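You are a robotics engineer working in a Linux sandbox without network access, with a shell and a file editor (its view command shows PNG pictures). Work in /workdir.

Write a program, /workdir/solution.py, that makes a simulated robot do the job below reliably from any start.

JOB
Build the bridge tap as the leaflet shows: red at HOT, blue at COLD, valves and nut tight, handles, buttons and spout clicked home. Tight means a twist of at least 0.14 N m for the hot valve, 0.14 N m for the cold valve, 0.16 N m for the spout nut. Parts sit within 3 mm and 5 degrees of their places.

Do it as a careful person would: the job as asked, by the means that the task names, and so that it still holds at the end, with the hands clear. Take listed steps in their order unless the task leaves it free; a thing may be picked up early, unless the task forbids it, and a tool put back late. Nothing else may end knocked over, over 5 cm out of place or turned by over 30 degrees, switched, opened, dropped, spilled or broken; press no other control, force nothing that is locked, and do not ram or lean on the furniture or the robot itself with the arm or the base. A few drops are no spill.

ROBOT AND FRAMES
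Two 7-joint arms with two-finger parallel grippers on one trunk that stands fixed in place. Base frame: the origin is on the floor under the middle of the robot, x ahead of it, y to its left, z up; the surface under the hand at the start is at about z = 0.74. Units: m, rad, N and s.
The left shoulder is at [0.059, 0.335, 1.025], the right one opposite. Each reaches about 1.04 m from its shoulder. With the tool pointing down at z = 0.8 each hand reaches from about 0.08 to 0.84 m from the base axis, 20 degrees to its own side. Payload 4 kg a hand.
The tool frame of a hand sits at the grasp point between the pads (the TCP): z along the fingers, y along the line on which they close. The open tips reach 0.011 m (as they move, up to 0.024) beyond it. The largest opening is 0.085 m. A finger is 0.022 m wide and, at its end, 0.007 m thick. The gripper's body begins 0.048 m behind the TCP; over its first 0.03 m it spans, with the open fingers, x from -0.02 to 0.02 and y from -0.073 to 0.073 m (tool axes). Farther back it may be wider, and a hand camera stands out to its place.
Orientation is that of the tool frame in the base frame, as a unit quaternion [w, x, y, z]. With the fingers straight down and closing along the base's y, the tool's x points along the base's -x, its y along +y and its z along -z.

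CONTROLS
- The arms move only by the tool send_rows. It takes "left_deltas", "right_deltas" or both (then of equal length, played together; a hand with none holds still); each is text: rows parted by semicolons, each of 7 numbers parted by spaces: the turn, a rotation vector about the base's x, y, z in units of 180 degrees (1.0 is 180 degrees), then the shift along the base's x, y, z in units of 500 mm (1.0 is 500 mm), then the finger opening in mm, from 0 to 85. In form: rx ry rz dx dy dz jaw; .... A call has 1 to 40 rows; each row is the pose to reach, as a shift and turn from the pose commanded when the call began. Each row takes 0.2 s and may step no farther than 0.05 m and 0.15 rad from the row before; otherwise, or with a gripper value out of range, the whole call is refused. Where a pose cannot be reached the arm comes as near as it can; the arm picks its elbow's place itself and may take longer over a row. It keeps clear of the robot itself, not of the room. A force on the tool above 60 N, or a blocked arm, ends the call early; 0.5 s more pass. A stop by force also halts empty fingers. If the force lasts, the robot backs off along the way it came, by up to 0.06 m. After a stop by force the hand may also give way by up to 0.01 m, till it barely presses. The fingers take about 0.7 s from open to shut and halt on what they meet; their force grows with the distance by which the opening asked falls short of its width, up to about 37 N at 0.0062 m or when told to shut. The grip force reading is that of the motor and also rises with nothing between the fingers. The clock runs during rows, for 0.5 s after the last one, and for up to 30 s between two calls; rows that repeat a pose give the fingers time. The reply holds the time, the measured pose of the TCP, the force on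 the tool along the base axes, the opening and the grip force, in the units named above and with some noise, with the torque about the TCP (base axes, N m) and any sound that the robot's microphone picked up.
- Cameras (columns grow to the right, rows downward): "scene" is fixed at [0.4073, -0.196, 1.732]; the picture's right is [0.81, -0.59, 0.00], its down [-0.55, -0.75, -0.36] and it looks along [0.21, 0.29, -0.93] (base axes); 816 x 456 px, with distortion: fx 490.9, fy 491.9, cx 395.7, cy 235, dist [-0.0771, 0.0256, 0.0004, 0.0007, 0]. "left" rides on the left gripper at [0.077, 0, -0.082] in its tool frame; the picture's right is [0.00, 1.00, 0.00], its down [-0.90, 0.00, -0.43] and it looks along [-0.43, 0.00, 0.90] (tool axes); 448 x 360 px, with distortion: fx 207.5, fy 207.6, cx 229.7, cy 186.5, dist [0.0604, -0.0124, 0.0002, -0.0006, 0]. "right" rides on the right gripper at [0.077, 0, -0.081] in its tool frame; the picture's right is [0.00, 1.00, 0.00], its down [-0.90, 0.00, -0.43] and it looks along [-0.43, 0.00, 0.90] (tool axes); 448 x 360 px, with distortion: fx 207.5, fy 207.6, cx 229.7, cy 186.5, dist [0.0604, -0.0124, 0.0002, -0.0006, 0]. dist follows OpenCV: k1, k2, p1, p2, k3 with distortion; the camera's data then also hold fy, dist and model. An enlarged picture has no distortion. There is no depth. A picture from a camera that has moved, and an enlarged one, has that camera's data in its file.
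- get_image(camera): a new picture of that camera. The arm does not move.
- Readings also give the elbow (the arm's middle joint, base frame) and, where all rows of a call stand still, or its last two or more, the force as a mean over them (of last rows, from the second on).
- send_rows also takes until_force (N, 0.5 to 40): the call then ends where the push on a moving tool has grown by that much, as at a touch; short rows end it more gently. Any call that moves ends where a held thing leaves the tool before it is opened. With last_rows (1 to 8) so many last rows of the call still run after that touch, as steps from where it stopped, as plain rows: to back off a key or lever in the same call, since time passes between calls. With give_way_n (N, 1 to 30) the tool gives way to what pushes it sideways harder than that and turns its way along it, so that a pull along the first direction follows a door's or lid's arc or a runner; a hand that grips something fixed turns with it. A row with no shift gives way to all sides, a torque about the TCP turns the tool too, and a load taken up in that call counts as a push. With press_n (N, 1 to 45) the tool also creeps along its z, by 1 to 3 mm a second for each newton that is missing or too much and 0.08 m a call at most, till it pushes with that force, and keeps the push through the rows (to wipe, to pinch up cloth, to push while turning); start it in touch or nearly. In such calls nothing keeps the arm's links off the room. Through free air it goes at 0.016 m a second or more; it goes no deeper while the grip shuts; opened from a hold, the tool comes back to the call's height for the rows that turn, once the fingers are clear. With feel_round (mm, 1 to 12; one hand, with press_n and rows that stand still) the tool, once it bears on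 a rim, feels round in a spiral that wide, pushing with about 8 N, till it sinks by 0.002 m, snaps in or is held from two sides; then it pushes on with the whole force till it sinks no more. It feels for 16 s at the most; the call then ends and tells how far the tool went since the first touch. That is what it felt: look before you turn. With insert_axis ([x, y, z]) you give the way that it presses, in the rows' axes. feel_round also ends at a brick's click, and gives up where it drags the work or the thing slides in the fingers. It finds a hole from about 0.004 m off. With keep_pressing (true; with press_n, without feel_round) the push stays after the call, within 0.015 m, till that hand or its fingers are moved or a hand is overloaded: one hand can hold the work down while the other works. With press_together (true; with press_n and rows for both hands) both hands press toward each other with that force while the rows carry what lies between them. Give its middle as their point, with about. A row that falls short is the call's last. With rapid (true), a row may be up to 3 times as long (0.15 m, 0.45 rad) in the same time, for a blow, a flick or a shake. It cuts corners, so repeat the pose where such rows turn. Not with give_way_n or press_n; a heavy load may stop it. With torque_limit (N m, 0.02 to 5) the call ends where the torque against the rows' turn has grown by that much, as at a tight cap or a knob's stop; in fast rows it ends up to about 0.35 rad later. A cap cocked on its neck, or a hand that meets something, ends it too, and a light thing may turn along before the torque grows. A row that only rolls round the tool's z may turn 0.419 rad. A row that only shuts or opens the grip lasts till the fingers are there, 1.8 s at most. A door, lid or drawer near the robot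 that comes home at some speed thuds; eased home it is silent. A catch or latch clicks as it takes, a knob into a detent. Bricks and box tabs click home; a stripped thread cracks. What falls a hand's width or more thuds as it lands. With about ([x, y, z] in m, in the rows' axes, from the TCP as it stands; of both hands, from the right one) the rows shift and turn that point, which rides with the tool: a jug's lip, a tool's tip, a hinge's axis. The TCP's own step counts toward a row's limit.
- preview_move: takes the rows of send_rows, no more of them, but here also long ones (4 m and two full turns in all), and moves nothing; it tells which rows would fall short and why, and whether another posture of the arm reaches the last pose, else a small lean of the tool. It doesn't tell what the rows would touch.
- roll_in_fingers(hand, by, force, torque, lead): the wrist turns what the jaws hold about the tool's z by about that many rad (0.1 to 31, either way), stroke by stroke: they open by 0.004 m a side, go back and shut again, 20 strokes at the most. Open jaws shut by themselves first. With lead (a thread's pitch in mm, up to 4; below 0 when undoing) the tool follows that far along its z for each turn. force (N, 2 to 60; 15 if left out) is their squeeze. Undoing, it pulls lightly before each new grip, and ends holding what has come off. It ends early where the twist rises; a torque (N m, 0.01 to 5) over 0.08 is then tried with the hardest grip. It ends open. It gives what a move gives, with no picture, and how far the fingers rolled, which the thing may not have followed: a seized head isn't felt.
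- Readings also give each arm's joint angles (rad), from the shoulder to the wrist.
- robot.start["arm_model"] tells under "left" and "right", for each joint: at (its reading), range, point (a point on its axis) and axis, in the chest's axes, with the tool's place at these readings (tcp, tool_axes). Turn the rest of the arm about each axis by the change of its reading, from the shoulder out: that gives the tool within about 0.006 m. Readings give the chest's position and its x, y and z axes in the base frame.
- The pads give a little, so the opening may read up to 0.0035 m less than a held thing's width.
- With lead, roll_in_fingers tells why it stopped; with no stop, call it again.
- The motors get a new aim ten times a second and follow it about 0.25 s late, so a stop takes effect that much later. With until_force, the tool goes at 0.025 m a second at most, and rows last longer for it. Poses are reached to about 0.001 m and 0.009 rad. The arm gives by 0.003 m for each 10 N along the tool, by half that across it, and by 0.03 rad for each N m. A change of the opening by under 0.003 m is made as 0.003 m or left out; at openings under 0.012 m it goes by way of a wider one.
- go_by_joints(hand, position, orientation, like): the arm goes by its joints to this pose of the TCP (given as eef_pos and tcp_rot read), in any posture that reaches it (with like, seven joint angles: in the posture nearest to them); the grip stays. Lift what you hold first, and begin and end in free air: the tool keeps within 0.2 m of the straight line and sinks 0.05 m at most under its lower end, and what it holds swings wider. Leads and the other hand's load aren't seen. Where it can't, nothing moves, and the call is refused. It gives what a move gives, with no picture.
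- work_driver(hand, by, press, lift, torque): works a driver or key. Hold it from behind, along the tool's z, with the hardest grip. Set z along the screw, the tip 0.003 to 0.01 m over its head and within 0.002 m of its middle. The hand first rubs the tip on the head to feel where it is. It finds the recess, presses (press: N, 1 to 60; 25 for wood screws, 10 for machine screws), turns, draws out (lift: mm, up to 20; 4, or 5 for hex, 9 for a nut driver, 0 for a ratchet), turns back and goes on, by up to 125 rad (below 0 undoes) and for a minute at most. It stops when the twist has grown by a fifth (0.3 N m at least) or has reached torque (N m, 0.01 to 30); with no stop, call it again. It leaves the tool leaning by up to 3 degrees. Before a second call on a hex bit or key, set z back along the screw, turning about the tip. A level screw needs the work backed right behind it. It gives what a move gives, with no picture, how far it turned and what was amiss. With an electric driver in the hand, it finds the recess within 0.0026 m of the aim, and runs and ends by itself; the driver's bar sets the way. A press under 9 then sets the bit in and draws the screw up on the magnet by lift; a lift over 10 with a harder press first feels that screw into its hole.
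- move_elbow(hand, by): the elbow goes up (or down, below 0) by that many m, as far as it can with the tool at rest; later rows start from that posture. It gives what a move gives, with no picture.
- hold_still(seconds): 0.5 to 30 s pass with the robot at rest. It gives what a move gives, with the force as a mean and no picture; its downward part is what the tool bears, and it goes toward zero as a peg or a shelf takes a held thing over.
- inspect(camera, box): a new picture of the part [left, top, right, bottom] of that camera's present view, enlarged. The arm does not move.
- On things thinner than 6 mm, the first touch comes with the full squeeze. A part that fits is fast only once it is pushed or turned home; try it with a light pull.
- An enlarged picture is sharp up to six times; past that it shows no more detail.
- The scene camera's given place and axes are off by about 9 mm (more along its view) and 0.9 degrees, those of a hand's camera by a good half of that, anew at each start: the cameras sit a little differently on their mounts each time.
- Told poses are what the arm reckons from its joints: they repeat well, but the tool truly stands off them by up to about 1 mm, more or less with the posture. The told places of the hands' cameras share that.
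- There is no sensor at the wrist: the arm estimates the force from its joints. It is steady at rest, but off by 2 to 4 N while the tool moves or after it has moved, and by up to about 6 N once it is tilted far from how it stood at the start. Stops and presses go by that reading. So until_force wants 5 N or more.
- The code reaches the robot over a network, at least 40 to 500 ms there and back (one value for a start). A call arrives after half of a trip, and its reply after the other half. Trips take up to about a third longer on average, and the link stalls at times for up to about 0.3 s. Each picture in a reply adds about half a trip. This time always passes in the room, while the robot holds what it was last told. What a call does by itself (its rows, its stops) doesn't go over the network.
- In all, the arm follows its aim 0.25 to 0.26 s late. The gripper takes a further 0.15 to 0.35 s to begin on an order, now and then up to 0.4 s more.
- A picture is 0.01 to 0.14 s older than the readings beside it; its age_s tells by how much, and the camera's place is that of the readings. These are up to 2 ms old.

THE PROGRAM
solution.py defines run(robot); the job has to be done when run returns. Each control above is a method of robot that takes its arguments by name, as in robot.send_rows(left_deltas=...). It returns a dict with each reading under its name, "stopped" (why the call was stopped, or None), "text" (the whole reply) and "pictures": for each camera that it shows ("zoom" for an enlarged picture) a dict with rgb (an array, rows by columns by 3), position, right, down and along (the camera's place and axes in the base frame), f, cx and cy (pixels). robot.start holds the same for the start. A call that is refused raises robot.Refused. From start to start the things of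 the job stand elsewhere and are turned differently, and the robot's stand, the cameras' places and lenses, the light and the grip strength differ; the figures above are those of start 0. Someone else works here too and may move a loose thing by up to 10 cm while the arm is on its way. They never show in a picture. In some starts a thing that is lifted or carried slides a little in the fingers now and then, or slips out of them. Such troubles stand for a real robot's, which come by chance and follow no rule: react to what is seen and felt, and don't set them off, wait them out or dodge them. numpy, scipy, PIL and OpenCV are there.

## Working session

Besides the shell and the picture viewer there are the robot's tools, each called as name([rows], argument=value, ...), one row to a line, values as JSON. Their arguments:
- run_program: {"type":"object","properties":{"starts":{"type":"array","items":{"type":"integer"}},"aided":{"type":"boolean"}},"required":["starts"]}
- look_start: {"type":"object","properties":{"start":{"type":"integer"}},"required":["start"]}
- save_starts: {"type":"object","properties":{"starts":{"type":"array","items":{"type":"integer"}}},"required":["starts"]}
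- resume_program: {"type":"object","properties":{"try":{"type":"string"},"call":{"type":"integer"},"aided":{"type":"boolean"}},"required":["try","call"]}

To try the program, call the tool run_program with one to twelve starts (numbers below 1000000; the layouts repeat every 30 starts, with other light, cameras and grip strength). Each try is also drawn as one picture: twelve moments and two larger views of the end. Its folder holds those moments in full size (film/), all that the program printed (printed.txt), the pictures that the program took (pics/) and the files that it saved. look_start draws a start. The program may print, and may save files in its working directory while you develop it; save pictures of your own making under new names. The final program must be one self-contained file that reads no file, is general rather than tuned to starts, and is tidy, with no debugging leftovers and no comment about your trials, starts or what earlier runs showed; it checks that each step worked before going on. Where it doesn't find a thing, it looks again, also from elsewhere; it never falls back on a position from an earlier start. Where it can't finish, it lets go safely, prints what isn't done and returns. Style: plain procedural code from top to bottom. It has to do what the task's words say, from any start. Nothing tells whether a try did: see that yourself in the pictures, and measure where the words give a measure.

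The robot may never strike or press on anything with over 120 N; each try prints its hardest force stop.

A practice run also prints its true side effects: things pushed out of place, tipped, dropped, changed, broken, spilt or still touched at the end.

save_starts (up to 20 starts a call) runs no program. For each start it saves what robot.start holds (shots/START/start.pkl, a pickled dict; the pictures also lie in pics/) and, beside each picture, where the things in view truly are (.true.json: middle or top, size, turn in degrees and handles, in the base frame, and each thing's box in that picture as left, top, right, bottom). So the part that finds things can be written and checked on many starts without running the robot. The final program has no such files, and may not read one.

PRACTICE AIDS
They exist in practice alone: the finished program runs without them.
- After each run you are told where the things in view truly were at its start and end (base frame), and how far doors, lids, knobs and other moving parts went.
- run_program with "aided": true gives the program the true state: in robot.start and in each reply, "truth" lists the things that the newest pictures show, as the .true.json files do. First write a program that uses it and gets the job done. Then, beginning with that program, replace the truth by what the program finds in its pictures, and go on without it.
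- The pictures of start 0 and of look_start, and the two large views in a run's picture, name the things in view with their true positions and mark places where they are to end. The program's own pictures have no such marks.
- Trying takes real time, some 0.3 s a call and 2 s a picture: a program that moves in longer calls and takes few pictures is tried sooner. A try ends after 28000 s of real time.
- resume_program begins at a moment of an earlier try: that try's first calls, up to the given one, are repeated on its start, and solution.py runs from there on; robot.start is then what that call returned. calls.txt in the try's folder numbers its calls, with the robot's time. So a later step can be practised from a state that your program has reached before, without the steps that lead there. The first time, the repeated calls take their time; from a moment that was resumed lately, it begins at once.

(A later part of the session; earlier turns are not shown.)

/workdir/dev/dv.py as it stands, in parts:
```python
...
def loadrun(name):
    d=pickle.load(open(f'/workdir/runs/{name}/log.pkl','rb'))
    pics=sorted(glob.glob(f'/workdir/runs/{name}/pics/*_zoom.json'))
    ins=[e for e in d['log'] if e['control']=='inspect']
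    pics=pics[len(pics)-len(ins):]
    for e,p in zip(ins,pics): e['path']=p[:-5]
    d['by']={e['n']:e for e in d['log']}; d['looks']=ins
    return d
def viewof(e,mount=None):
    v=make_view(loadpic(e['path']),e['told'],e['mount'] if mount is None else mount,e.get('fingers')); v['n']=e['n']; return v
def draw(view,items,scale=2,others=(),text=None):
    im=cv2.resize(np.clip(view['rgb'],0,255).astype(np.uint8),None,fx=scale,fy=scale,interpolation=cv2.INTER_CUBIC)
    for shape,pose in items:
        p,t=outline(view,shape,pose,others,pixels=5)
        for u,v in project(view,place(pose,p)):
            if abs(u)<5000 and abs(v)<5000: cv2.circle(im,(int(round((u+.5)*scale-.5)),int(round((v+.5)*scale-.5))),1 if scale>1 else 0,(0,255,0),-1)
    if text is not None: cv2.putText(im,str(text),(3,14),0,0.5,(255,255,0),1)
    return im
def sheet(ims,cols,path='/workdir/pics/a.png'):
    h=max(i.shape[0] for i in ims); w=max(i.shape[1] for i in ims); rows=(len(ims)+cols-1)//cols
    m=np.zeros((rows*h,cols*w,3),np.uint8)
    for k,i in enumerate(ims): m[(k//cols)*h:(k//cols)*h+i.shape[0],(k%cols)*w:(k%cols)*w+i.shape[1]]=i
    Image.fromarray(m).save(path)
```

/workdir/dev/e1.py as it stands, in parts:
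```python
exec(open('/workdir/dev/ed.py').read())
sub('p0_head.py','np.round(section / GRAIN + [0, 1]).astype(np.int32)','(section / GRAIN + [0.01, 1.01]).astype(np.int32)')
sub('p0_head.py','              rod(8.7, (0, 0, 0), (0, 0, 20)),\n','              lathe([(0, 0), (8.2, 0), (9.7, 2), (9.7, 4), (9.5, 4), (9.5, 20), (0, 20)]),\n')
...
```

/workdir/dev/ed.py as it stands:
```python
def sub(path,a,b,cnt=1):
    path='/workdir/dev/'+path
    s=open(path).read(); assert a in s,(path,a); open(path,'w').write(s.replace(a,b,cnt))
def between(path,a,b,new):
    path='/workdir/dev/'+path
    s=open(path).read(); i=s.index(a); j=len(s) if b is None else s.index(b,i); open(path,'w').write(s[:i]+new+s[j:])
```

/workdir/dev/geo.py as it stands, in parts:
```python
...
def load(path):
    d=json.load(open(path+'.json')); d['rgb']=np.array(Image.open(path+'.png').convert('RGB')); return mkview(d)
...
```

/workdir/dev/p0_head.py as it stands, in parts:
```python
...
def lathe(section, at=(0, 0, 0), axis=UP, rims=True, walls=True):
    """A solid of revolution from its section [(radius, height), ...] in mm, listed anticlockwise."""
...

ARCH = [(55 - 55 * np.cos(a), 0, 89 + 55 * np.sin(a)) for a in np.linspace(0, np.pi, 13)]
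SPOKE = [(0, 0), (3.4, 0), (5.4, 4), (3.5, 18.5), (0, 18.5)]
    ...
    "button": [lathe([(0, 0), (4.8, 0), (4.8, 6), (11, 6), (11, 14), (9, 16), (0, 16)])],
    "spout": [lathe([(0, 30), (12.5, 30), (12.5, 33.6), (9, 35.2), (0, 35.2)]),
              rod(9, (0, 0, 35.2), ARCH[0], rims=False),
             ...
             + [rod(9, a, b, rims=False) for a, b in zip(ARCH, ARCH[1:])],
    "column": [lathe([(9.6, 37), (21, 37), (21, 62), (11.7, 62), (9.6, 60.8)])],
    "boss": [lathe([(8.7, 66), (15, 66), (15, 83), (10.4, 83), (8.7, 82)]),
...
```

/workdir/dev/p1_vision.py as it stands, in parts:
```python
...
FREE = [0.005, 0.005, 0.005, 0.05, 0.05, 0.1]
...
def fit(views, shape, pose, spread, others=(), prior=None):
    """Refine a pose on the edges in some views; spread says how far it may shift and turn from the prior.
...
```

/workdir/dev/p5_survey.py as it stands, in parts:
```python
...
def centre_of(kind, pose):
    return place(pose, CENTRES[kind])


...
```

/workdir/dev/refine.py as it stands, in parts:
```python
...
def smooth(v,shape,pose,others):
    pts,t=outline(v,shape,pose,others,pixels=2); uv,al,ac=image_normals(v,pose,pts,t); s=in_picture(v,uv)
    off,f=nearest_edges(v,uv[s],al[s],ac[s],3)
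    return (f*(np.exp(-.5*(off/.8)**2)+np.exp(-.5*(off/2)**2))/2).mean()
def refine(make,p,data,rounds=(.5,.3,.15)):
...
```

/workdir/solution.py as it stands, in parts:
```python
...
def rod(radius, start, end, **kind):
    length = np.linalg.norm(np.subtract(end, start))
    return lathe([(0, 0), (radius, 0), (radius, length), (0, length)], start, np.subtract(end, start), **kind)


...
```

```bash
cd /workdir && cat dev/refine.py; cat dev/t13.py; nproc
```

```text
exec(open('/workdir/dev/dv.py').read())
def handle(p):
    sp=[(0,0),(p['r0'],0),(p['r1'],p['l1']),(p['r2'],18),(0,18)]
    return [lathe([(p['ri'],p['hb']),(12,p['hb']),(12,26),(p['rc'],26),(p['ri'],p['hc'])]),lathe([(4.3,0),(p['rh'],0),(p['rh'],p['hb']),(4.3,p['hb'])])]+[lathe(sp,(p['L']*x,p['L']*y,p['z']),(-x,-y,0)) for x,y in ((1,0),(0,1),(-1,0),(0,-1))]
def nut(p): return [lathe([(p['rb'],0),(p['ro'],0),(p['ro'],16),(p['rc'],16),(p['ri'],p['hc']),(p['ri'],p['hl']),(p['rb'],p['hl'])])]
def ring(p): return [lathe([(p['rc'],0),(21,0),(21,8),(p['rc'],8),(p['ri'],8-p['c']),(p['ri'],p['c'])])]
def shroud(p): return [lathe([(0,0),(20.5,0),(20.5,p['h']),(p['rt'],24),(p['ri'],24),(p['ri'],p['hl']),(0,p['hl'])])]
def button(p): return [lathe([(0,0),(p['rp'],0),(p['rp'],p['hp']),(11,p['hp']),(11,p['h']),(p['rt'],16),(0,16)])]
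def valve(p): return [lathe([(0,p['h1']),(p['rd'],p['h1']),(p['rd'],p['h2']),(0,p['h2'])]),lathe([(0,p['h2']),(4,p['h2']),(4,p['h3']),(p['rt'],60),(0,60)]),lathe([(0,0),(p['rf'],0),(p['rf'],20),(0,20)]),rod(13,(0,0,20),(0,0,p['h1']),rims=False,walls=False)]
P=dict(handle=dict(r0=3.3,r1=5.2,l1=4,r2=4,ri=5.1,hb=18,rc=6.5,hc=25,rh=11.5,L=29,z=11.7),
 nut=dict(rb=16,ro=20.3,rc=11.2,ri=9.1,hc=14.8,hl=12),ring=dict(rc=16.6,ri=15.4,c=1),shroud=dict(h=18.5,rt=15,ri=4.7,hl=22),
 button=dict(rp=4.8,hp=6,h=14,rt=9),valve=dict(h1=35,h2=38,rd=10.4,h3=59,rt=3,rf=8.7))
def smooth(v,shape,pose,others):
    pts,t=outline(v,shape,pose,others,pixels=2); uv,al,ac=image_normals(v,pose,pts,t); s=in_picture(v,uv)
    off,f=nearest_edges(v,uv[s],al[s],ac[s],3)
    return (f*(np.exp(-.5*(off/.8)**2)+np.exp(-.5*(off/2)**2))/2).mean()
def refine(make,p,data,rounds=(.5,.3,.15)):
    for step in rounds:
        shape=make(p)
        for it in data:
            it[4],it[1],_=fit([it[0]],shape,it[1],it[2],it[3])
        print(step,{k:round(v,2) for k,v in p.items()},np.round([it[4] for it in data],2),flush=True)
        for k in p:
            def sc(x):
                s=make({**p,k:x}); return np.mean([smooth(it[0],s,it[1],it[3]) for it in data])
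            xs=p[k]+step*np.array([0,-1,1,-2,2]); ss=np.array([sc(x) for x in xs]); ss[0]+=.0005
            p[k]=xs[ss.argmax()]
    print({k:round(v,2) for k,v in p.items()})
if __name__=='__main__':
  runs=[loadrun(n) for n in ('013_start3','013_start4')]
  for kind in sys.argv[1:]:
    make=globals()[kind]; p=P[kind]; data=[]
    for d in runs:
        for e in d['looks']:
            if e.get('kind')==kind and e['what'] in ('close','held'):
                v=viewof(e); pose=e['found']; others=d['state']['holders'] if e['what']=='close' else []
                if kind=='handle': pose=best_of(v,make(p),[pose@frame(axes=turn(a*UP)) for a in np.arange(-.15,.151,.025)],.002,level=False)[1]
                data.append([v,pose,[.002]*3+[.005 if e['what']=='close' else .05]*2+[.1],others,0])
    print(kind); refine(make,p,data,(.5,.4,.3,.15,.1))
    sheet([draw(it[0],[(make(p),it[1])],2,others=it[3]) for it in data[:4]],2,'/workdir/pics/r_%s.png'%kind)
exec(open('/workdir/dev/dv.py').read())
ims=[]
for a in sys.argv[1:]:
    s,ns=a.split(':'); d=loadrun(s if '_' in s else '019_start'+s)
    for n in map(int,ns.split(',')):
        e=d['by'][n]
        if e['control']!='inspect': e=max((x for x in d['looks'] if x['n']<n),key=lambda x:x['n'])
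        v=viewof(e); f=e['fits'] or next((x['fits'] for x in d['looks'] if x['n']>e['n'] and x.get('fits')))
        ims.append(draw(v,[(SHAPES[k],p) for t,k,q,p in f[:1] if k in SHAPES],1,text='%s #%d %s q%.2f'%(s,e['n'],f[0][0],f[0][2])))
sheet(ims,4)
2
```

```bash
cd /workdir && cat > dev/t14.py <<'E'
exec(open('/workdir/dev/dv.py').read())
d=loadrun('019_start16')
ims=[]
for n in (482,507,683,710):
    e=d['by'][n]; v=viewof(e); ims.append(draw(v,[],2,text=n))
sheet(ims,2)
E
python3 dev/t14.py; cat shots/0/pics/000_scene.true.json | python3 -c "
import json,sys
d=json.load(sys.stdin)
for t in (d if isinstance(d,list) else d.get('things',d)):
    if 'spout' in str(t.get('name')): print(t)"
```

```text
{'name': 'spout nut', 'centre': [0.57, -0.185, 0.759], 'size': [0.041, 0.041, 0.016], 'yaw': -90.0, 'tilt': 0, 'foot_top_z': [0.751, 0.767], 'box': [449, 353, 470, 376]}
{'name': 'swivel spout', 'centre': [0.82, -0.073, 0.828], 'size': [0.025, 0.134, 0.155], 'yaw': 180.0, 'tilt': 2, 'foot_top_z': [0.748, 0.908], 'box': [502, 207, 553, 272]}
```

View /workdir/pics/a.png

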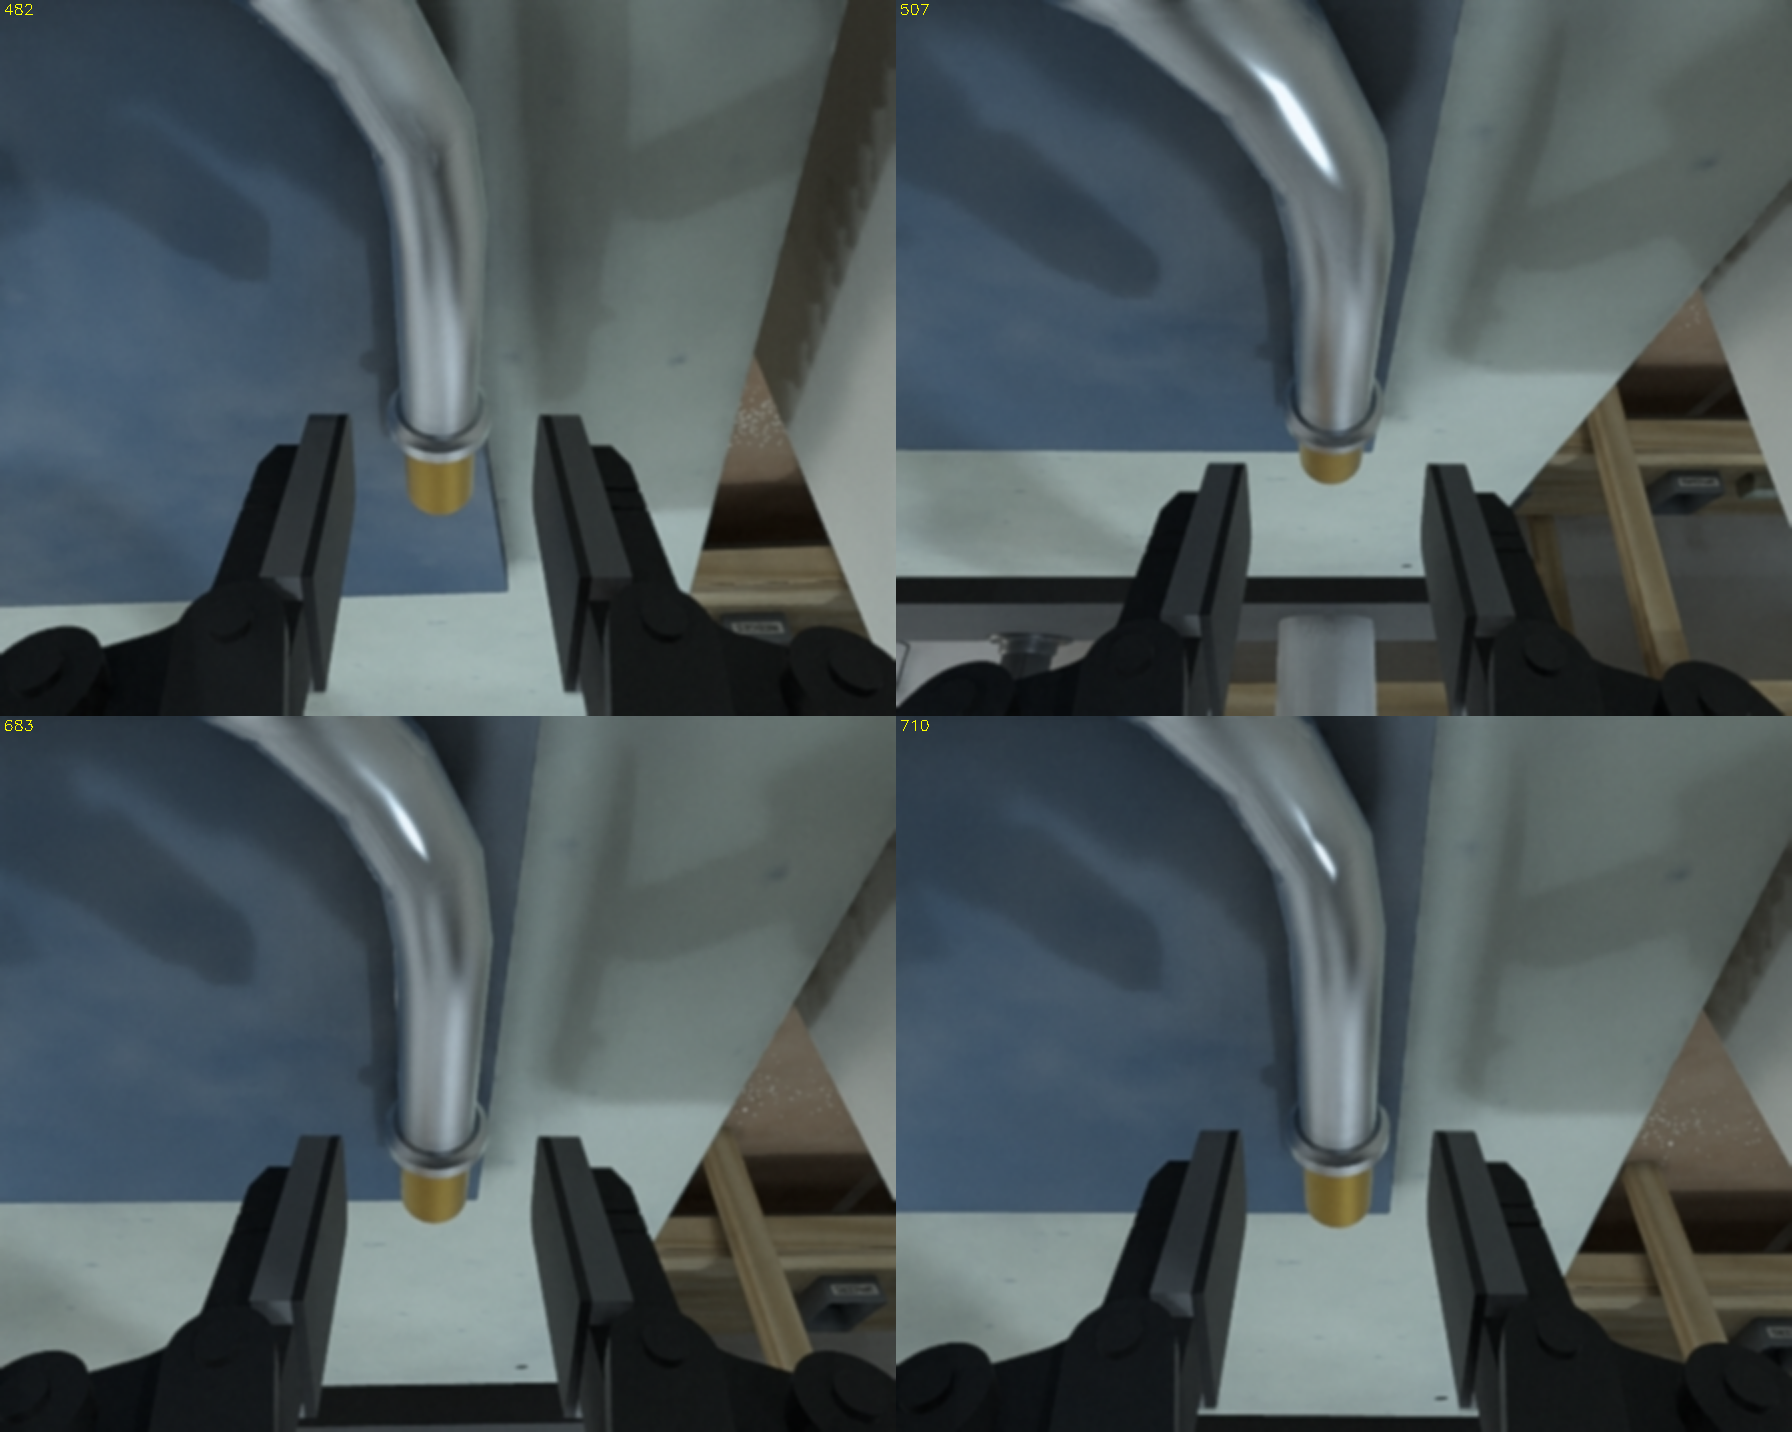

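```bash
cd /workdir && cat > dev/t15.py <<'E'
exec(open('/workdir/dev/dv.py').read())
for name in ('019_start16','019_start24','019_start19','019_start17','019_start23'):
    d=loadrun(name)
    for e in d['looks']:
        for tag,kind,q,pose in e.get('fits') or []:
            if kind=='spout' and tag in('find_turn','best_pose','sight_placed'):
                print(name[-2:],e['n'],tag,'%.2f'%q,pose[:3,3].round(4),'%.0f'%np.degrees(np.arccos(pose[2,2])), '%.2f'%np.linalg.norm(e['told'][:3,3]-centre_of('spout',pose)))
E
python3 dev/t15.py | head -90
```

```text
16 61 find_turn 0.78 [ 0.821  -0.1293  0.7517] 2 0.36
16 453 best_pose 0.75 [ 0.8179 -0.126   0.7504] 2 0.29
16 455 best_pose 0.75 [ 0.8179 -0.126   0.7504] 2 0.29
16 470 best_pose 0.65 [ 0.6176 -0.3283  0.7634] 92 0.28
16 474 best_pose 0.65 [ 0.6176 -0.3283  0.7634] 92 0.29
16 476 best_pose 0.68 [ 0.6174 -0.3282  0.7638] 92 0.29
16 480 best_pose 0.68 [ 0.6174 -0.3282  0.7638] 92 0.29
16 495 best_pose 0.67 [ 0.5466 -0.3261  0.7624] 90 0.28
16 499 best_pose 0.67 [ 0.5466 -0.3261  0.7624] 90 0.30
16 501 best_pose 0.68 [ 0.5468 -0.3264  0.7627] 90 0.29
16 505 best_pose 0.68 [ 0.5468 -0.3264  0.7627] 90 0.29
16 524 best_pose 0.67 [ 0.484  -0.2788  0.7659] 93 0.28
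16 528 best_pose 0.67 [ 0.484  -0.2788  0.7659] 93 0.29
16 530 best_pose 0.68 [ 0.4838 -0.2787  0.7654] 93 0.29
16 534 best_pose 0.68 [ 0.4838 -0.2787  0.7654] 93 0.29
16 569 best_pose 0.62 [ 0.4864 -0.2795  0.7572] 92 0.28
16 573 best_pose 0.62 [ 0.4864 -0.2795  0.7572] 92 0.30
16 575 best_pose 0.70 [ 0.4855 -0.2768  0.7661] 93 0.29
16 579 best_pose 0.70 [ 0.4855 -0.2768  0.7661] 93 0.28
16 595 best_pose 0.64 [ 0.5479 -0.3251  0.7655] 94 0.28
16 599 best_pose 0.64 [ 0.5479 -0.3251  0.7655] 94 0.30
16 601 best_pose 0.72 [ 0.5444 -0.3244  0.7654] 93 0.28
16 605 best_pose 0.72 [ 0.5444 -0.3244  0.7654] 93 0.29
16 620 best_pose 0.64 [ 0.5499 -0.3256  0.7652] 94 0.28
16 624 best_pose 0.64 [ 0.5499 -0.3256  0.7652] 94 0.30
16 626 best_pose 0.67 [ 0.5467 -0.3253  0.7651] 93 0.29
16 630 best_pose 0.67 [ 0.5467 -0.3253  0.7651] 93 0.29
16 645 best_pose 0.67 [ 0.5449 -0.3257  0.7628] 92 0.28
16 649 best_pose 0.67 [ 0.5449 -0.3257  0.7628] 92 0.29
16 651 best_pose 0.70 [ 0.5454 -0.325   0.7655] 93 0.29
16 655 best_pose 0.70 [ 0.5454 -0.325   0.7655] 93 0.29
16 671 best_pose 0.64 [ 0.5462 -0.3247  0.7658] 93 0.28
16 675 best_pose 0.64 [ 0.5462 -0.3247  0.7658] 93 0.30
16 677 best_pose 0.67 [ 0.5455 -0.3265  0.7626] 90 0.29
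16 681 best_pose 0.67 [ 0.5455 -0.3265  0.7626] 90 0.29
16 698 best_pose 0.66 [ 0.551  -0.324   0.7644] 93 0.28
16 702 best_pose 0.66 [ 0.551  -0.324   0.7644] 93 0.30
16 704 best_pose 0.66 [ 0.5474 -0.323   0.7651] 93 0.29
16 708 best_pose 0.66 [ 0.5474 -0.323   0.7651] 93 0.29
16 723 best_pose 0.64 [ 0.5461 -0.3254  0.7643] 92 0.28
16 727 best_pose 0.64 [ 0.5461 -0.3254  0.7643] 92 0.29
16 729 best_pose 0.70 [ 0.5468 -0.3272  0.7626] 90 0.29
16 733 best_pose 0.70 [ 0.5468 -0.3272  0.7626] 90 0.29
24 60 find_turn 0.76 [ 0.8229 -0.13    0.7511] 2 0.36
24 447 best_pose 0.49 [ 0.7952 -0.1966  0.7487] 88 0.28
24 449 best_pose 0.49 [ 0.7952 -0.1966  0.7487] 88 0.30
24 451 best_pose 0.72 [ 0.8108 -0.1997  0.7689] 98 0.28
24 453 best_pose 0.72 [ 0.8108 -0.1997  0.7689] 98 0.28
24 459 best_pose 0.52 [ 0.8113 -0.199   0.7544] 88 0.27
24 461 best_pose 0.52 [ 0.8113 -0.199   0.7544] 88 0.29
24 463 best_pose 0.72 [ 0.8106 -0.2001  0.7688] 98 0.28
24 465 best_pose 0.72 [ 0.8106 -0.2001  0.7688] 98 0.28
24 471 best_pose 0.52 [ 0.8213 -0.2012  0.7642] 89 0.28
24 473 best_pose 0.52 [ 0.8213 -0.2012  0.7642] 89 0.29
24 475 best_pose 0.75 [ 0.8108 -0.2001  0.7684] 98 0.28
24 477 best_pose 0.75 [ 0.8108 -0.2001  0.7684] 98 0.28
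24 483 best_pose 0.51 [ 0.8463 -0.2029  0.7499] 93 0.29
24 485 best_pose 0.51 [ 0.8463 -0.2029  0.7499] 93 0.30
24 487 best_pose 0.54 [ 0.8249 -0.2033  0.752 ] 86 0.28
24 489 best_pose 0.54 [ 0.8249 -0.2033  0.752 ] 86 0.28
24 492 best_pose 0.42 [0.9003 0.079  0.7641] 3 0.20
24 494 best_pose 0.42 [0.9003 0.079  0.7641] 3 0.22
24 496 best_pose 0.34 [ 0.8408 -0.0639  0.7545] 84 0.37
24 498 best_pose 0.34 [ 0.8408 -0.0639  0.7545] 84 0.39
24 501 best_pose 0.71 [ 0.8107 -0.2     0.7686] 98 0.29
24 503 best_pose 0.71 [ 0.8107 -0.2     0.7686] 98 0.29
24 505 best_pose 0.77 [ 0.8108 -0.1999  0.7678] 97 0.29
24 507 best_pose 0.77 [ 0.8108 -0.1999  0.7678] 97 0.29
24 513 best_pose 0.48 [ 0.8193 -0.2009  0.7566] 86 0.28
24 515 best_pose 0.48 [ 0.8193 -0.2009  0.7566] 86 0.29
24 517 best_pose 0.53 [ 0.7883 -0.1922  0.766 ] 95 0.28
24 519 best_pose 0.53 [ 0.7883 -0.1922  0.766 ] 95 0.28
24 522 best_pose 0.41 [0.895  0.0866 0.7629] 2 0.20
24 524 best_pose 0.41 [0.895  0.0866 0.7629] 2 0.22
24 526 best_pose 0.33 [ 0.8276 -0.0206  0.7532] 63 0.34
24 528 best_pose 0.33 [ 0.8276 -0.0206  0.7532] 63 0.36
24 531 best_pose 0.69 [ 0.8107 -0.2002  0.7681] 97 0.29
24 533 best_pose 0.69 [ 0.8107 -0.2002  0.7681] 97 0.29
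24 535 best_pose 0.74 [ 0.8108 -0.2002  0.768 ] 97 0.29
24 537 best_pose 0.74 [ 0.8108 -0.2002  0.768 ] 97 0.29
24 543 best_pose 0.59 [ 0.824  -0.2052  0.7581] 89 0.27
24 545 best_pose 0.59 [ 0.824  -0.2052  0.7581] 89 0.28
24 547 best_pose 0.71 [ 0.8107 -0.2001  0.7684] 98 0.29
24 549 best_pose 0.71 [ 0.8107 -0.2001  0.7684] 98 0.29
24 555 best_pose 0.69 [ 0.812  -0.2009  0.7638] 94 0.27
24 557 best_pose 0.69 [ 0.812  -0.2009  0.7638] 94 0.29
24 559 best_pose 0.72 [ 0.8108 -0.1999  0.7682] 97 0.29
24 561 best_pose 0.72 [ 0.8108 -0.1999  0.7682] 97 0.28
24 567 best_pose 0.48 [ 0.7957 -0.1974  0.7461] 87 0.28
24 569 best_pose 0.48 [ 0.7957 -0.1974  0.7461] 87 0.29
```

```bash
cd /workdir && cat > dev/refine6.py <<'E'
__name__='x'
exec(open('/workdir/dev/refine.py').read())
def spout(p):
    R=p['R']; A=[(R-R*np.cos(a),0,p['H']+R*np.sin(a)) for a in np.linspace(0,np.pi,int(p['N'])+1)]
    return [lathe([(0,30),(12.5,30),(12.5,33.9),(p['r'],35.8),(0,35.8)]),rod(p['r'],(0,0,35.8),A[0],rims=False),
            lathe([(0,0),(7,0),(8.9,1.5),(8.9,30),(0,30)]),
            lathe([(0,p['o0']),(p['ro'],p['o0']),(p['ro'],p['o1']),(0,p['o1'])],(2*R,0,0)),rod(p['r'],(2*R,0,p['o1']),A[-1],rims=False)]+[rod(p['r'],a,b,rims=False) for a,b in zip(A,A[1:])]
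data=[]
for name,pairs in (('019_start16',((476,480),(501,505),(530,534),(601,605),(453,455))),('019_start24',((475,477),))):
    d=loadrun(name)
    for pr in pairs:
        data.append([[viewof(d['by'][n]) for n in pr],d['by'][pr[0]]['fits'][0][3]])
def score(p,keep=False):
    s=spout(p); out=[]
    for it in data:
        q,pose,_=fit(it[0],s,it[1],FREE)
        out.append((q,np.mean([smooth(v,s,pose,[]) for v in it[0]])))
        if keep: it[1]=pose
    return np.mean(out,0)
if sys.argv[1]=='grid':
    p=dict(R=55,H=89,r=9,o0=70,o1=83,ro=10.6,N=10)
    for R in (55,56,57):
        for H in (87,89,91):
            print(R,H,score({**p,'R':R,'H':H}).round(3),flush=True)
    for N in (6,7,8,9,10,12): print('N',N,score({**p,'R':56,'N':N}).round(3),flush=True)
E
time python3 dev/refine6.py grid
```

```text
55 87 [0.675 0.742]
55 89 [0.709 0.755]
55 91 [0.667 0.74 ]
56 87 [0.659 0.732]
56 89 [0.622 0.712]
56 91 [0.609 0.725]
57 87 [0.62  0.711]
57 89 [0.629 0.716]
57 91 [0.57  0.684]
N 6 [0.622 0.714]
N 7 [0.632 0.717]
N 8 [0.635 0.722]
N 9 [0.624 0.713]
N 10 [0.622 0.712]
N 12 [0.606 0.708]
real	0m7.144s
user	0m7.119s
sys	0m0.068s
```

```bash
cd /workdir && cat >> dev/refine6.py <<'E'
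if sys.argv[1]=='descend':
    for N in (6,7,8,9,10,12):
        p=dict(R=55,H=89,r=9,o0=70,o1=83,ro=10.6,N=N)
        for step in (.8,.4,.2):
            score(p,True)
            for k in ('R','H','r','o0','o1','ro'):
                xs=p[k]+step*np.array([0,-1,1,-2,2]); ss=[score({**p,k:x})[1] for x in xs]; p[k]=xs[np.argmax(ss)]
        print({k:round(float(v),2) for k,v in p.items()},score(p,True).round(3),flush=True)
if sys.argv[1]=='show':
    p=eval(sys.argv[2]); score(p,True); print(score(p,True))
    sheet([draw(data[i][0][j],[(spout(p),data[i][1])],2) for i,j in ((0,1),(1,1),(4,0),(5,1))],2)
E
time python3 dev/refine6.py descend
```

```text
{'R': 54.8, 'H': 91.0, 'r': 8.8, 'o0': 71.2, 'o1': 85.8, 'ro': 10.0, 'N': 6.0} [0.685 0.76 ]
{'R': 55.0, 'H': 89.8, 'r': 8.6, 'o0': 71.2, 'o1': 85.8, 'ro': 10.2, 'N': 7.0} [0.687 0.77 ]
{'R': 55.4, 'H': 89.0, 'r': 8.6, 'o0': 71.4, 'o1': 85.4, 'ro': 10.2, 'N': 8.0} [0.696 0.769]
{'R': 55.2, 'H': 89.8, 'r': 8.6, 'o0': 72.0, 'o1': 83.8, 'ro': 10.6, 'N': 9.0} [0.711 0.772]
{'R': 55.4, 'H': 88.6, 'r': 8.6, 'o0': 71.4, 'o1': 84.6, 'ro': 10.6, 'N': 10.0} [0.737 0.782]
{'R': 55.0, 'H': 89.2, 'r': 8.8, 'o0': 72.0, 'o1': 85.2, 'ro': 10.6, 'N': 12.0} [0.729 0.78 ]
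real	3m34.410s
user	3m33.074s
sys	0m0.088s
```

```bash
cd /workdir && python3 dev/refine6.py show "dict(R=55,H=89,r=8.7,o0=71.5,o1=85,ro=10.6,N=10)"
```

```text
[0.7414 0.784 ]
```

View /workdir/pics/a.png

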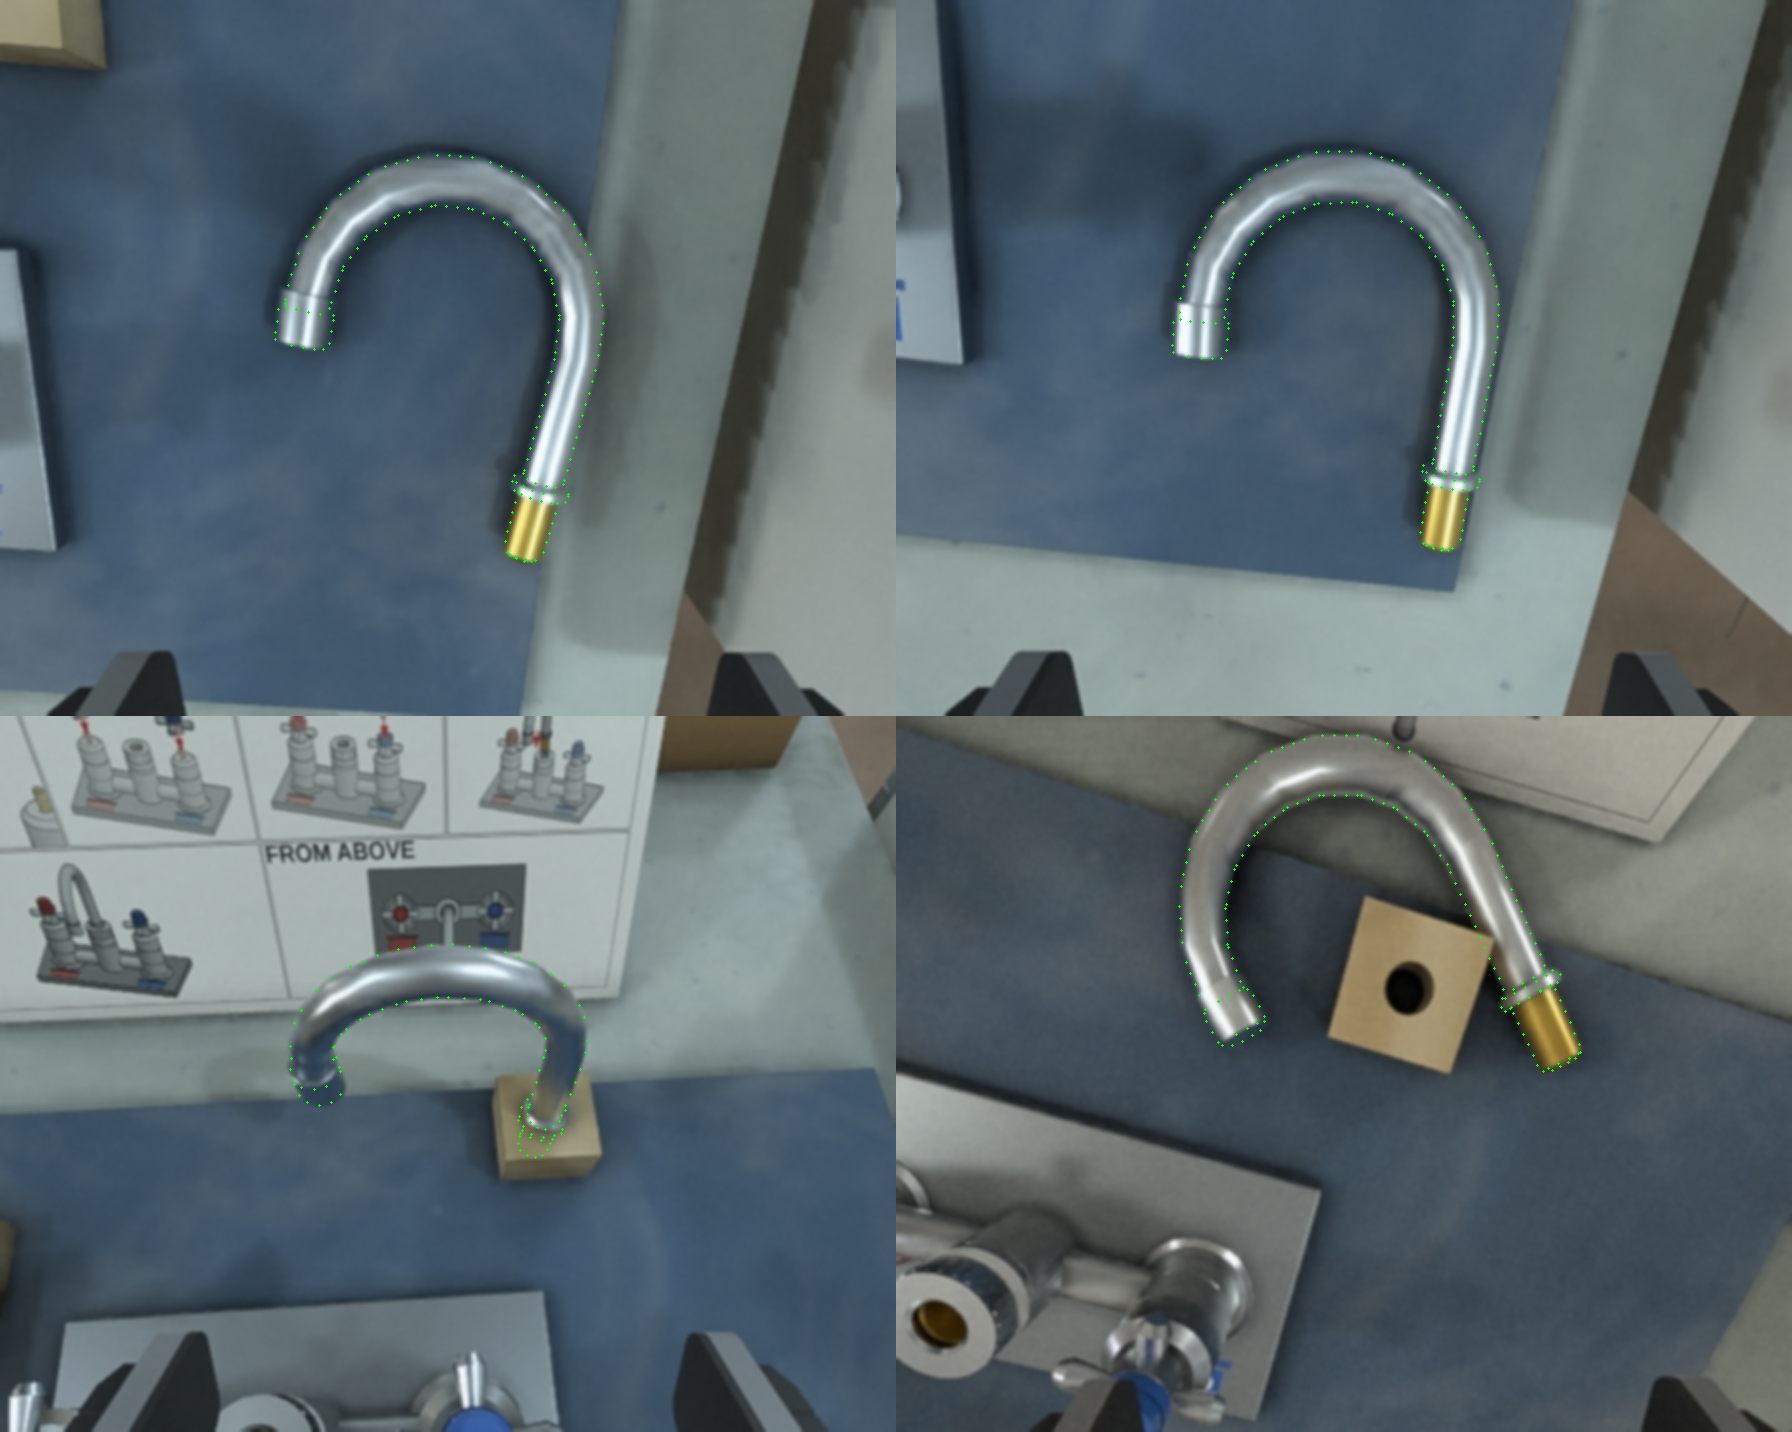

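```bash
cd /workdir && python3 - <<'E'
exec(open('dev/ed.py').read())
sub('p0_head.py',"ARCH = [(55 - 55 * np.cos(a), 0, 89 + 55 * np.sin(a)) for a in np.linspace(0, np.pi, 13)]","ARCH = [(55 - 55 * np.cos(a), 0, 89.3 + 55 * np.sin(a)) for a in np.linspace(0, np.pi, 11)]")
between('p0_head.py','    "spout": [lathe','    "column"','''    "spout": [lathe([(0, 30), (12.5, 30), (12.5, 33.9), (8.8, 35.8), (0, 35.8)]),
              rod(8.8, (0, 0, 35.8), ARCH[0], rims=False),
              lathe([(0, 0), (7, 0), (8.9, 1.5), (8.9, 30), (0, 30)]),
              rod(10.6, (110, 0, 71.5), ARCH[-1])]
             + [rod(8.8, a, b, rims=False) for a, b in zip(ARCH, ARCH[1:])],
''')
E
cat > dev/t16.py <<'E'
exec(open('/workdir/dev/dv.py').read())
for name in sys.argv[1:]:
    d=loadrun(name)
    e=[e for e in d['looks'] if 'sight_held' in e['tag'] and [p for p in e['parts'] if not p['fitted']][0]['kind']=='spout'][0]
    print(name,e['hand'],e['n']); print(e['fingers'][0]); print([p for p in e['parts'] if not p['fitted']][0]['held'])
    print({k:v for k,v in e['reply'].items() if 'joint' in k or 'elbow' in k})
E
python3 dev/t16.py 019_start17 019_start19; sed -n '/PART 10/,$p' runs/019_start17/printed.txt; sed -n '/PART 10/,$p' runs/019_start19/printed.txt | head -30; ls runs/019_start17/film
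```

```text
019_start17 right 422
[[-0.1869  0.9642 -0.188   0.6354]
 [ 0.6685  0.2651  0.6948 -0.053 ]
 [ 0.7198  0.0042 -0.6942  0.9288]
 [ 0.      0.      0.      1.    ]]
[[ 0.1836 -0.6719  0.7176 -0.0379]
 [-0.9649 -0.2627  0.0008  0.    ]
 [ 0.188  -0.6925 -0.6965  0.0512]
 [ 0.      0.      0.      1.    ]]
{}
019_start19 right 416
[[-0.1848  0.9662 -0.1795  0.6357]
 [ 0.6737  0.2575  0.6927 -0.0533]
 [ 0.7155  0.0071 -0.6986  0.9291]
 [ 0.      0.      0.      1.    ]]
[[ 0.1837 -0.6735  0.716  -0.0382]
 [-0.9653 -0.261   0.0022  0.    ]
 [ 0.1854 -0.6916 -0.6981  0.051 ]
 [ 0.      0.      0.      1.    ]]
{}
PART 10 spout None #411 714s
  plan True ('right', 'lean 0.80 cam 0.72 tilt 0.79 twist 0.00') cpu 0.2
  close_look   #417 722s spout  q 0.78 [ 821.3 -129.   750.2] tilt 2>85 yaw 86.3 | [0.821, -0.074, 0.828] 0.748 y179.0 t2
  sight_held1  #422 730s spout  q 0.74 [633.4 -43.4 867.9] tilt 0>-0 yaw -176.7 | [0.579, -0.048, 0.945] 0.867 y-87.0 t0
   SLID [ 0.9  0.5 -2. ] [ 2.5  0.1 -2. ]
  sight_site   #423 730s site   q 0.65 [666.3   2.2 750.7] tilt 0>-0 yaw 0.0 | [0.666, 0.0, 0.792] 0.751 y-90.0 t0
  sight_held1  #425 733s spout  q 0.86 [666.9   1.7 849. ] tilt 0>0 yaw -179.5 | [0.612, 0.001, 0.926] 0.847 y-90.0 t0
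  press 8 foot ['62.6'] #429 741s right [0.6677, -0.0078, 0.8735] F [-3.5, 0.1, 6.9] w 0.018
  sight_placed #436 750s spout  q 0.64 [664.1   1.5 812.7] tilt 0>-0 yaw 179.8 | [0.61, 0.001, 0.889] 0.809 y-91.0 t2
  plan True ('right', 'lean 0.70 cam 0.64 tilt 0.70 twist 1.33') cpu 0.4
  press 15 foot ['61.7'] #441 760s right [0.6673, -0.0066, 0.8768] F [-1.4, 0.8, 14.5] w 0.018
  press 25 foot ['61.3'] #442 762s right [0.6677, -0.0066, 0.8764] F [-4.1, -1.6, 24.9] w 0.018
   ! #443 763s ['press', 'press'] {'heard': 'snap'}
  press 35 foot ['60.3'] #443 763s right [0.6679, -0.0069, 0.8754] F [-5.6, -3.3, 35.2] w 0.018
  sight_placed #450 773s spout  q 0.75 [665.6   1.7 813. ] tilt 0>-0 yaw -179.7 | [0.612, 0.0, 0.889] 0.811 y-90.0 t0
END #451 776s +++++++++++
PART 10 spout None #405 861s
  plan True ('right', 'lean 0.80 cam 0.72 tilt 0.79 twist -0.00') cpu 0.3
  close_look   #411 871s spout  q 0.73 [ 820.6 -129.4  751.1] tilt 2>95 yaw 87.8 | [0.821, -0.074, 0.828] 0.748 y179.0 t2
  sight_held1  #416 881s spout  q 0.84 [633.7 -44.5 865.9] tilt 0>0 yaw -178.9 | [0.579, -0.046, 0.944] 0.865 y-89.0 t0
  sight_site   #417 881s site   q 0.64 [666.8   0.4 751. ] tilt 0>-0 yaw 0.0 | [0.665, 0.0, 0.792] 0.751 y-90.0 t0
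  sight_held1  #419 885s spout  q 0.80 [666.9   0.2 849.9] tilt 0>0 yaw 179.4 | [0.613, 0.001, 0.927] 0.849 y-90.0 t0
  press 8 foot ['80.8'] #422 893s right [0.6685, -0.0086, 0.8938] F [-3.0, -2.5, 6.0] w 0.018
   ! #423 896s ['bring', 'set_in'] {'stopped': 'stopped in row 5 (right hand): it sank and bears again, or is held from two sides'}
  press 8 foot ['62.2'] #424 900s right [0.6667, -0.0093, 0.8752] F [-1.4, -1.2, 6.1] w 0.018
  sight_placed #431 910s spout  q 0.63 [663.2  -2.6 808.6] tilt 1>93 yaw 179.5 | [0.609, 0.0, 0.889] 0.809 y-90.0 t2
  LOST #431 910s spout [0.613 0.    0.889] ['sight_placed'] [0.0852, 0.0852]
  CHANGES #435 919s [[0.661, -0.244], [0.848, -0.189], [0.382, 0.034], [0.4, 0.222]]
  CHANGES #435 919s [[0.655, -0.232], [0.694, 0.193], [0.626, 0.243]]
  best_pose    #439 926s spout  q 0.13 [263.1   1.9 766.9] tilt 80>84 yaw -7.1 | [0.609, 0.0, 0.889] 0.809 y-90.0 t2
  LOCATE #439 926s spout [0.382 0.034 0.763] none cpu 9
  best_pose    #446 950s spout  q 0.18 [ 598.8 -129.3  764.8] tilt 1>157 yaw -84.2 | [0.609, 0.0, 0.889] 0.809 y-90.0 t2
  LOCATE #446 950s spout [ 0.661 -0.244  0.763] none cpu 9
  best_pose    #450 965s spout  q 0.37 [ 912.7 -222.   739.5] tilt 89>91 yaw -179.0 | [0.609, 0.0, 0.889] 0.809 y-90.0 t2
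  LOCATE #450 965s spout [ 0.848 -0.189  0.763] none cpu 17
  best_pose    #455 990s spout  q 0.27 [502.4 323.9 776.2] tilt 16>-166 yaw -90.2 | [0.609, 0.0, 0.889] 0.809 y-90.0 t2
  LOCATE #455 990s spout [0.4   0.222 0.763] none cpu 11
  best_pose    #459 1008s spout  q 0.42 [566.3   1.  828.2] tilt 7>-171 yaw -3.0 | [0.609, 0.0, 0.889] 0.809 y-90.0 t2
  best_pose    #463 1038s spout  q 0.54 [554.2  12.9 786.1] tilt 4>-97 yaw -2.5 | [0.609, 0.0, 0.889] 0.809 y-90.0 t2
  LOCATE #463 1038s spout [0.613 0.    0.889] none cpu 47
  best_pose    #469 1077s spout  q 0.30 [601.7 180.1 730.5] tilt 2>171 yaw -4.8 | [0.609, 0.0, 0.889] 0.809 y-90.0 t2
  LOCATE #469 1077s spout [0.694 0.193 0.763] none cpu 15
  best_pose    #475 1105s spout  q 0.24 [656.9 192.5 764.1] tilt 3>28 yaw -158.7 | [0.609, 0.0, 0.889] 0.809 y-90.0 t2
  LOCATE #475 1105s spout [0.626 0.243 0.763] none cpu 11
  identify     #486 1123s valve  q 0.63 [660.1 181.4 737.2] tilt 2>-111 yaw -0.0 | [0.666, 0.075, 0.823] 0.793 y-89.0 t0
  identify     #487 1123s valve  q 0.43 [597.  180.2 739.3] tilt 3>-178 yaw -0.0 | [0.666, 0.075, 0.823] 0.793 y-89.0 t0
00_0s.png
01_27s.png
02_65s.png
03_89s.png
04_129s.png
05_174s.png
06_255s.png
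07_324s.png
08_449s.png
09_557s.png
10_725s.png
11_776s.png
```

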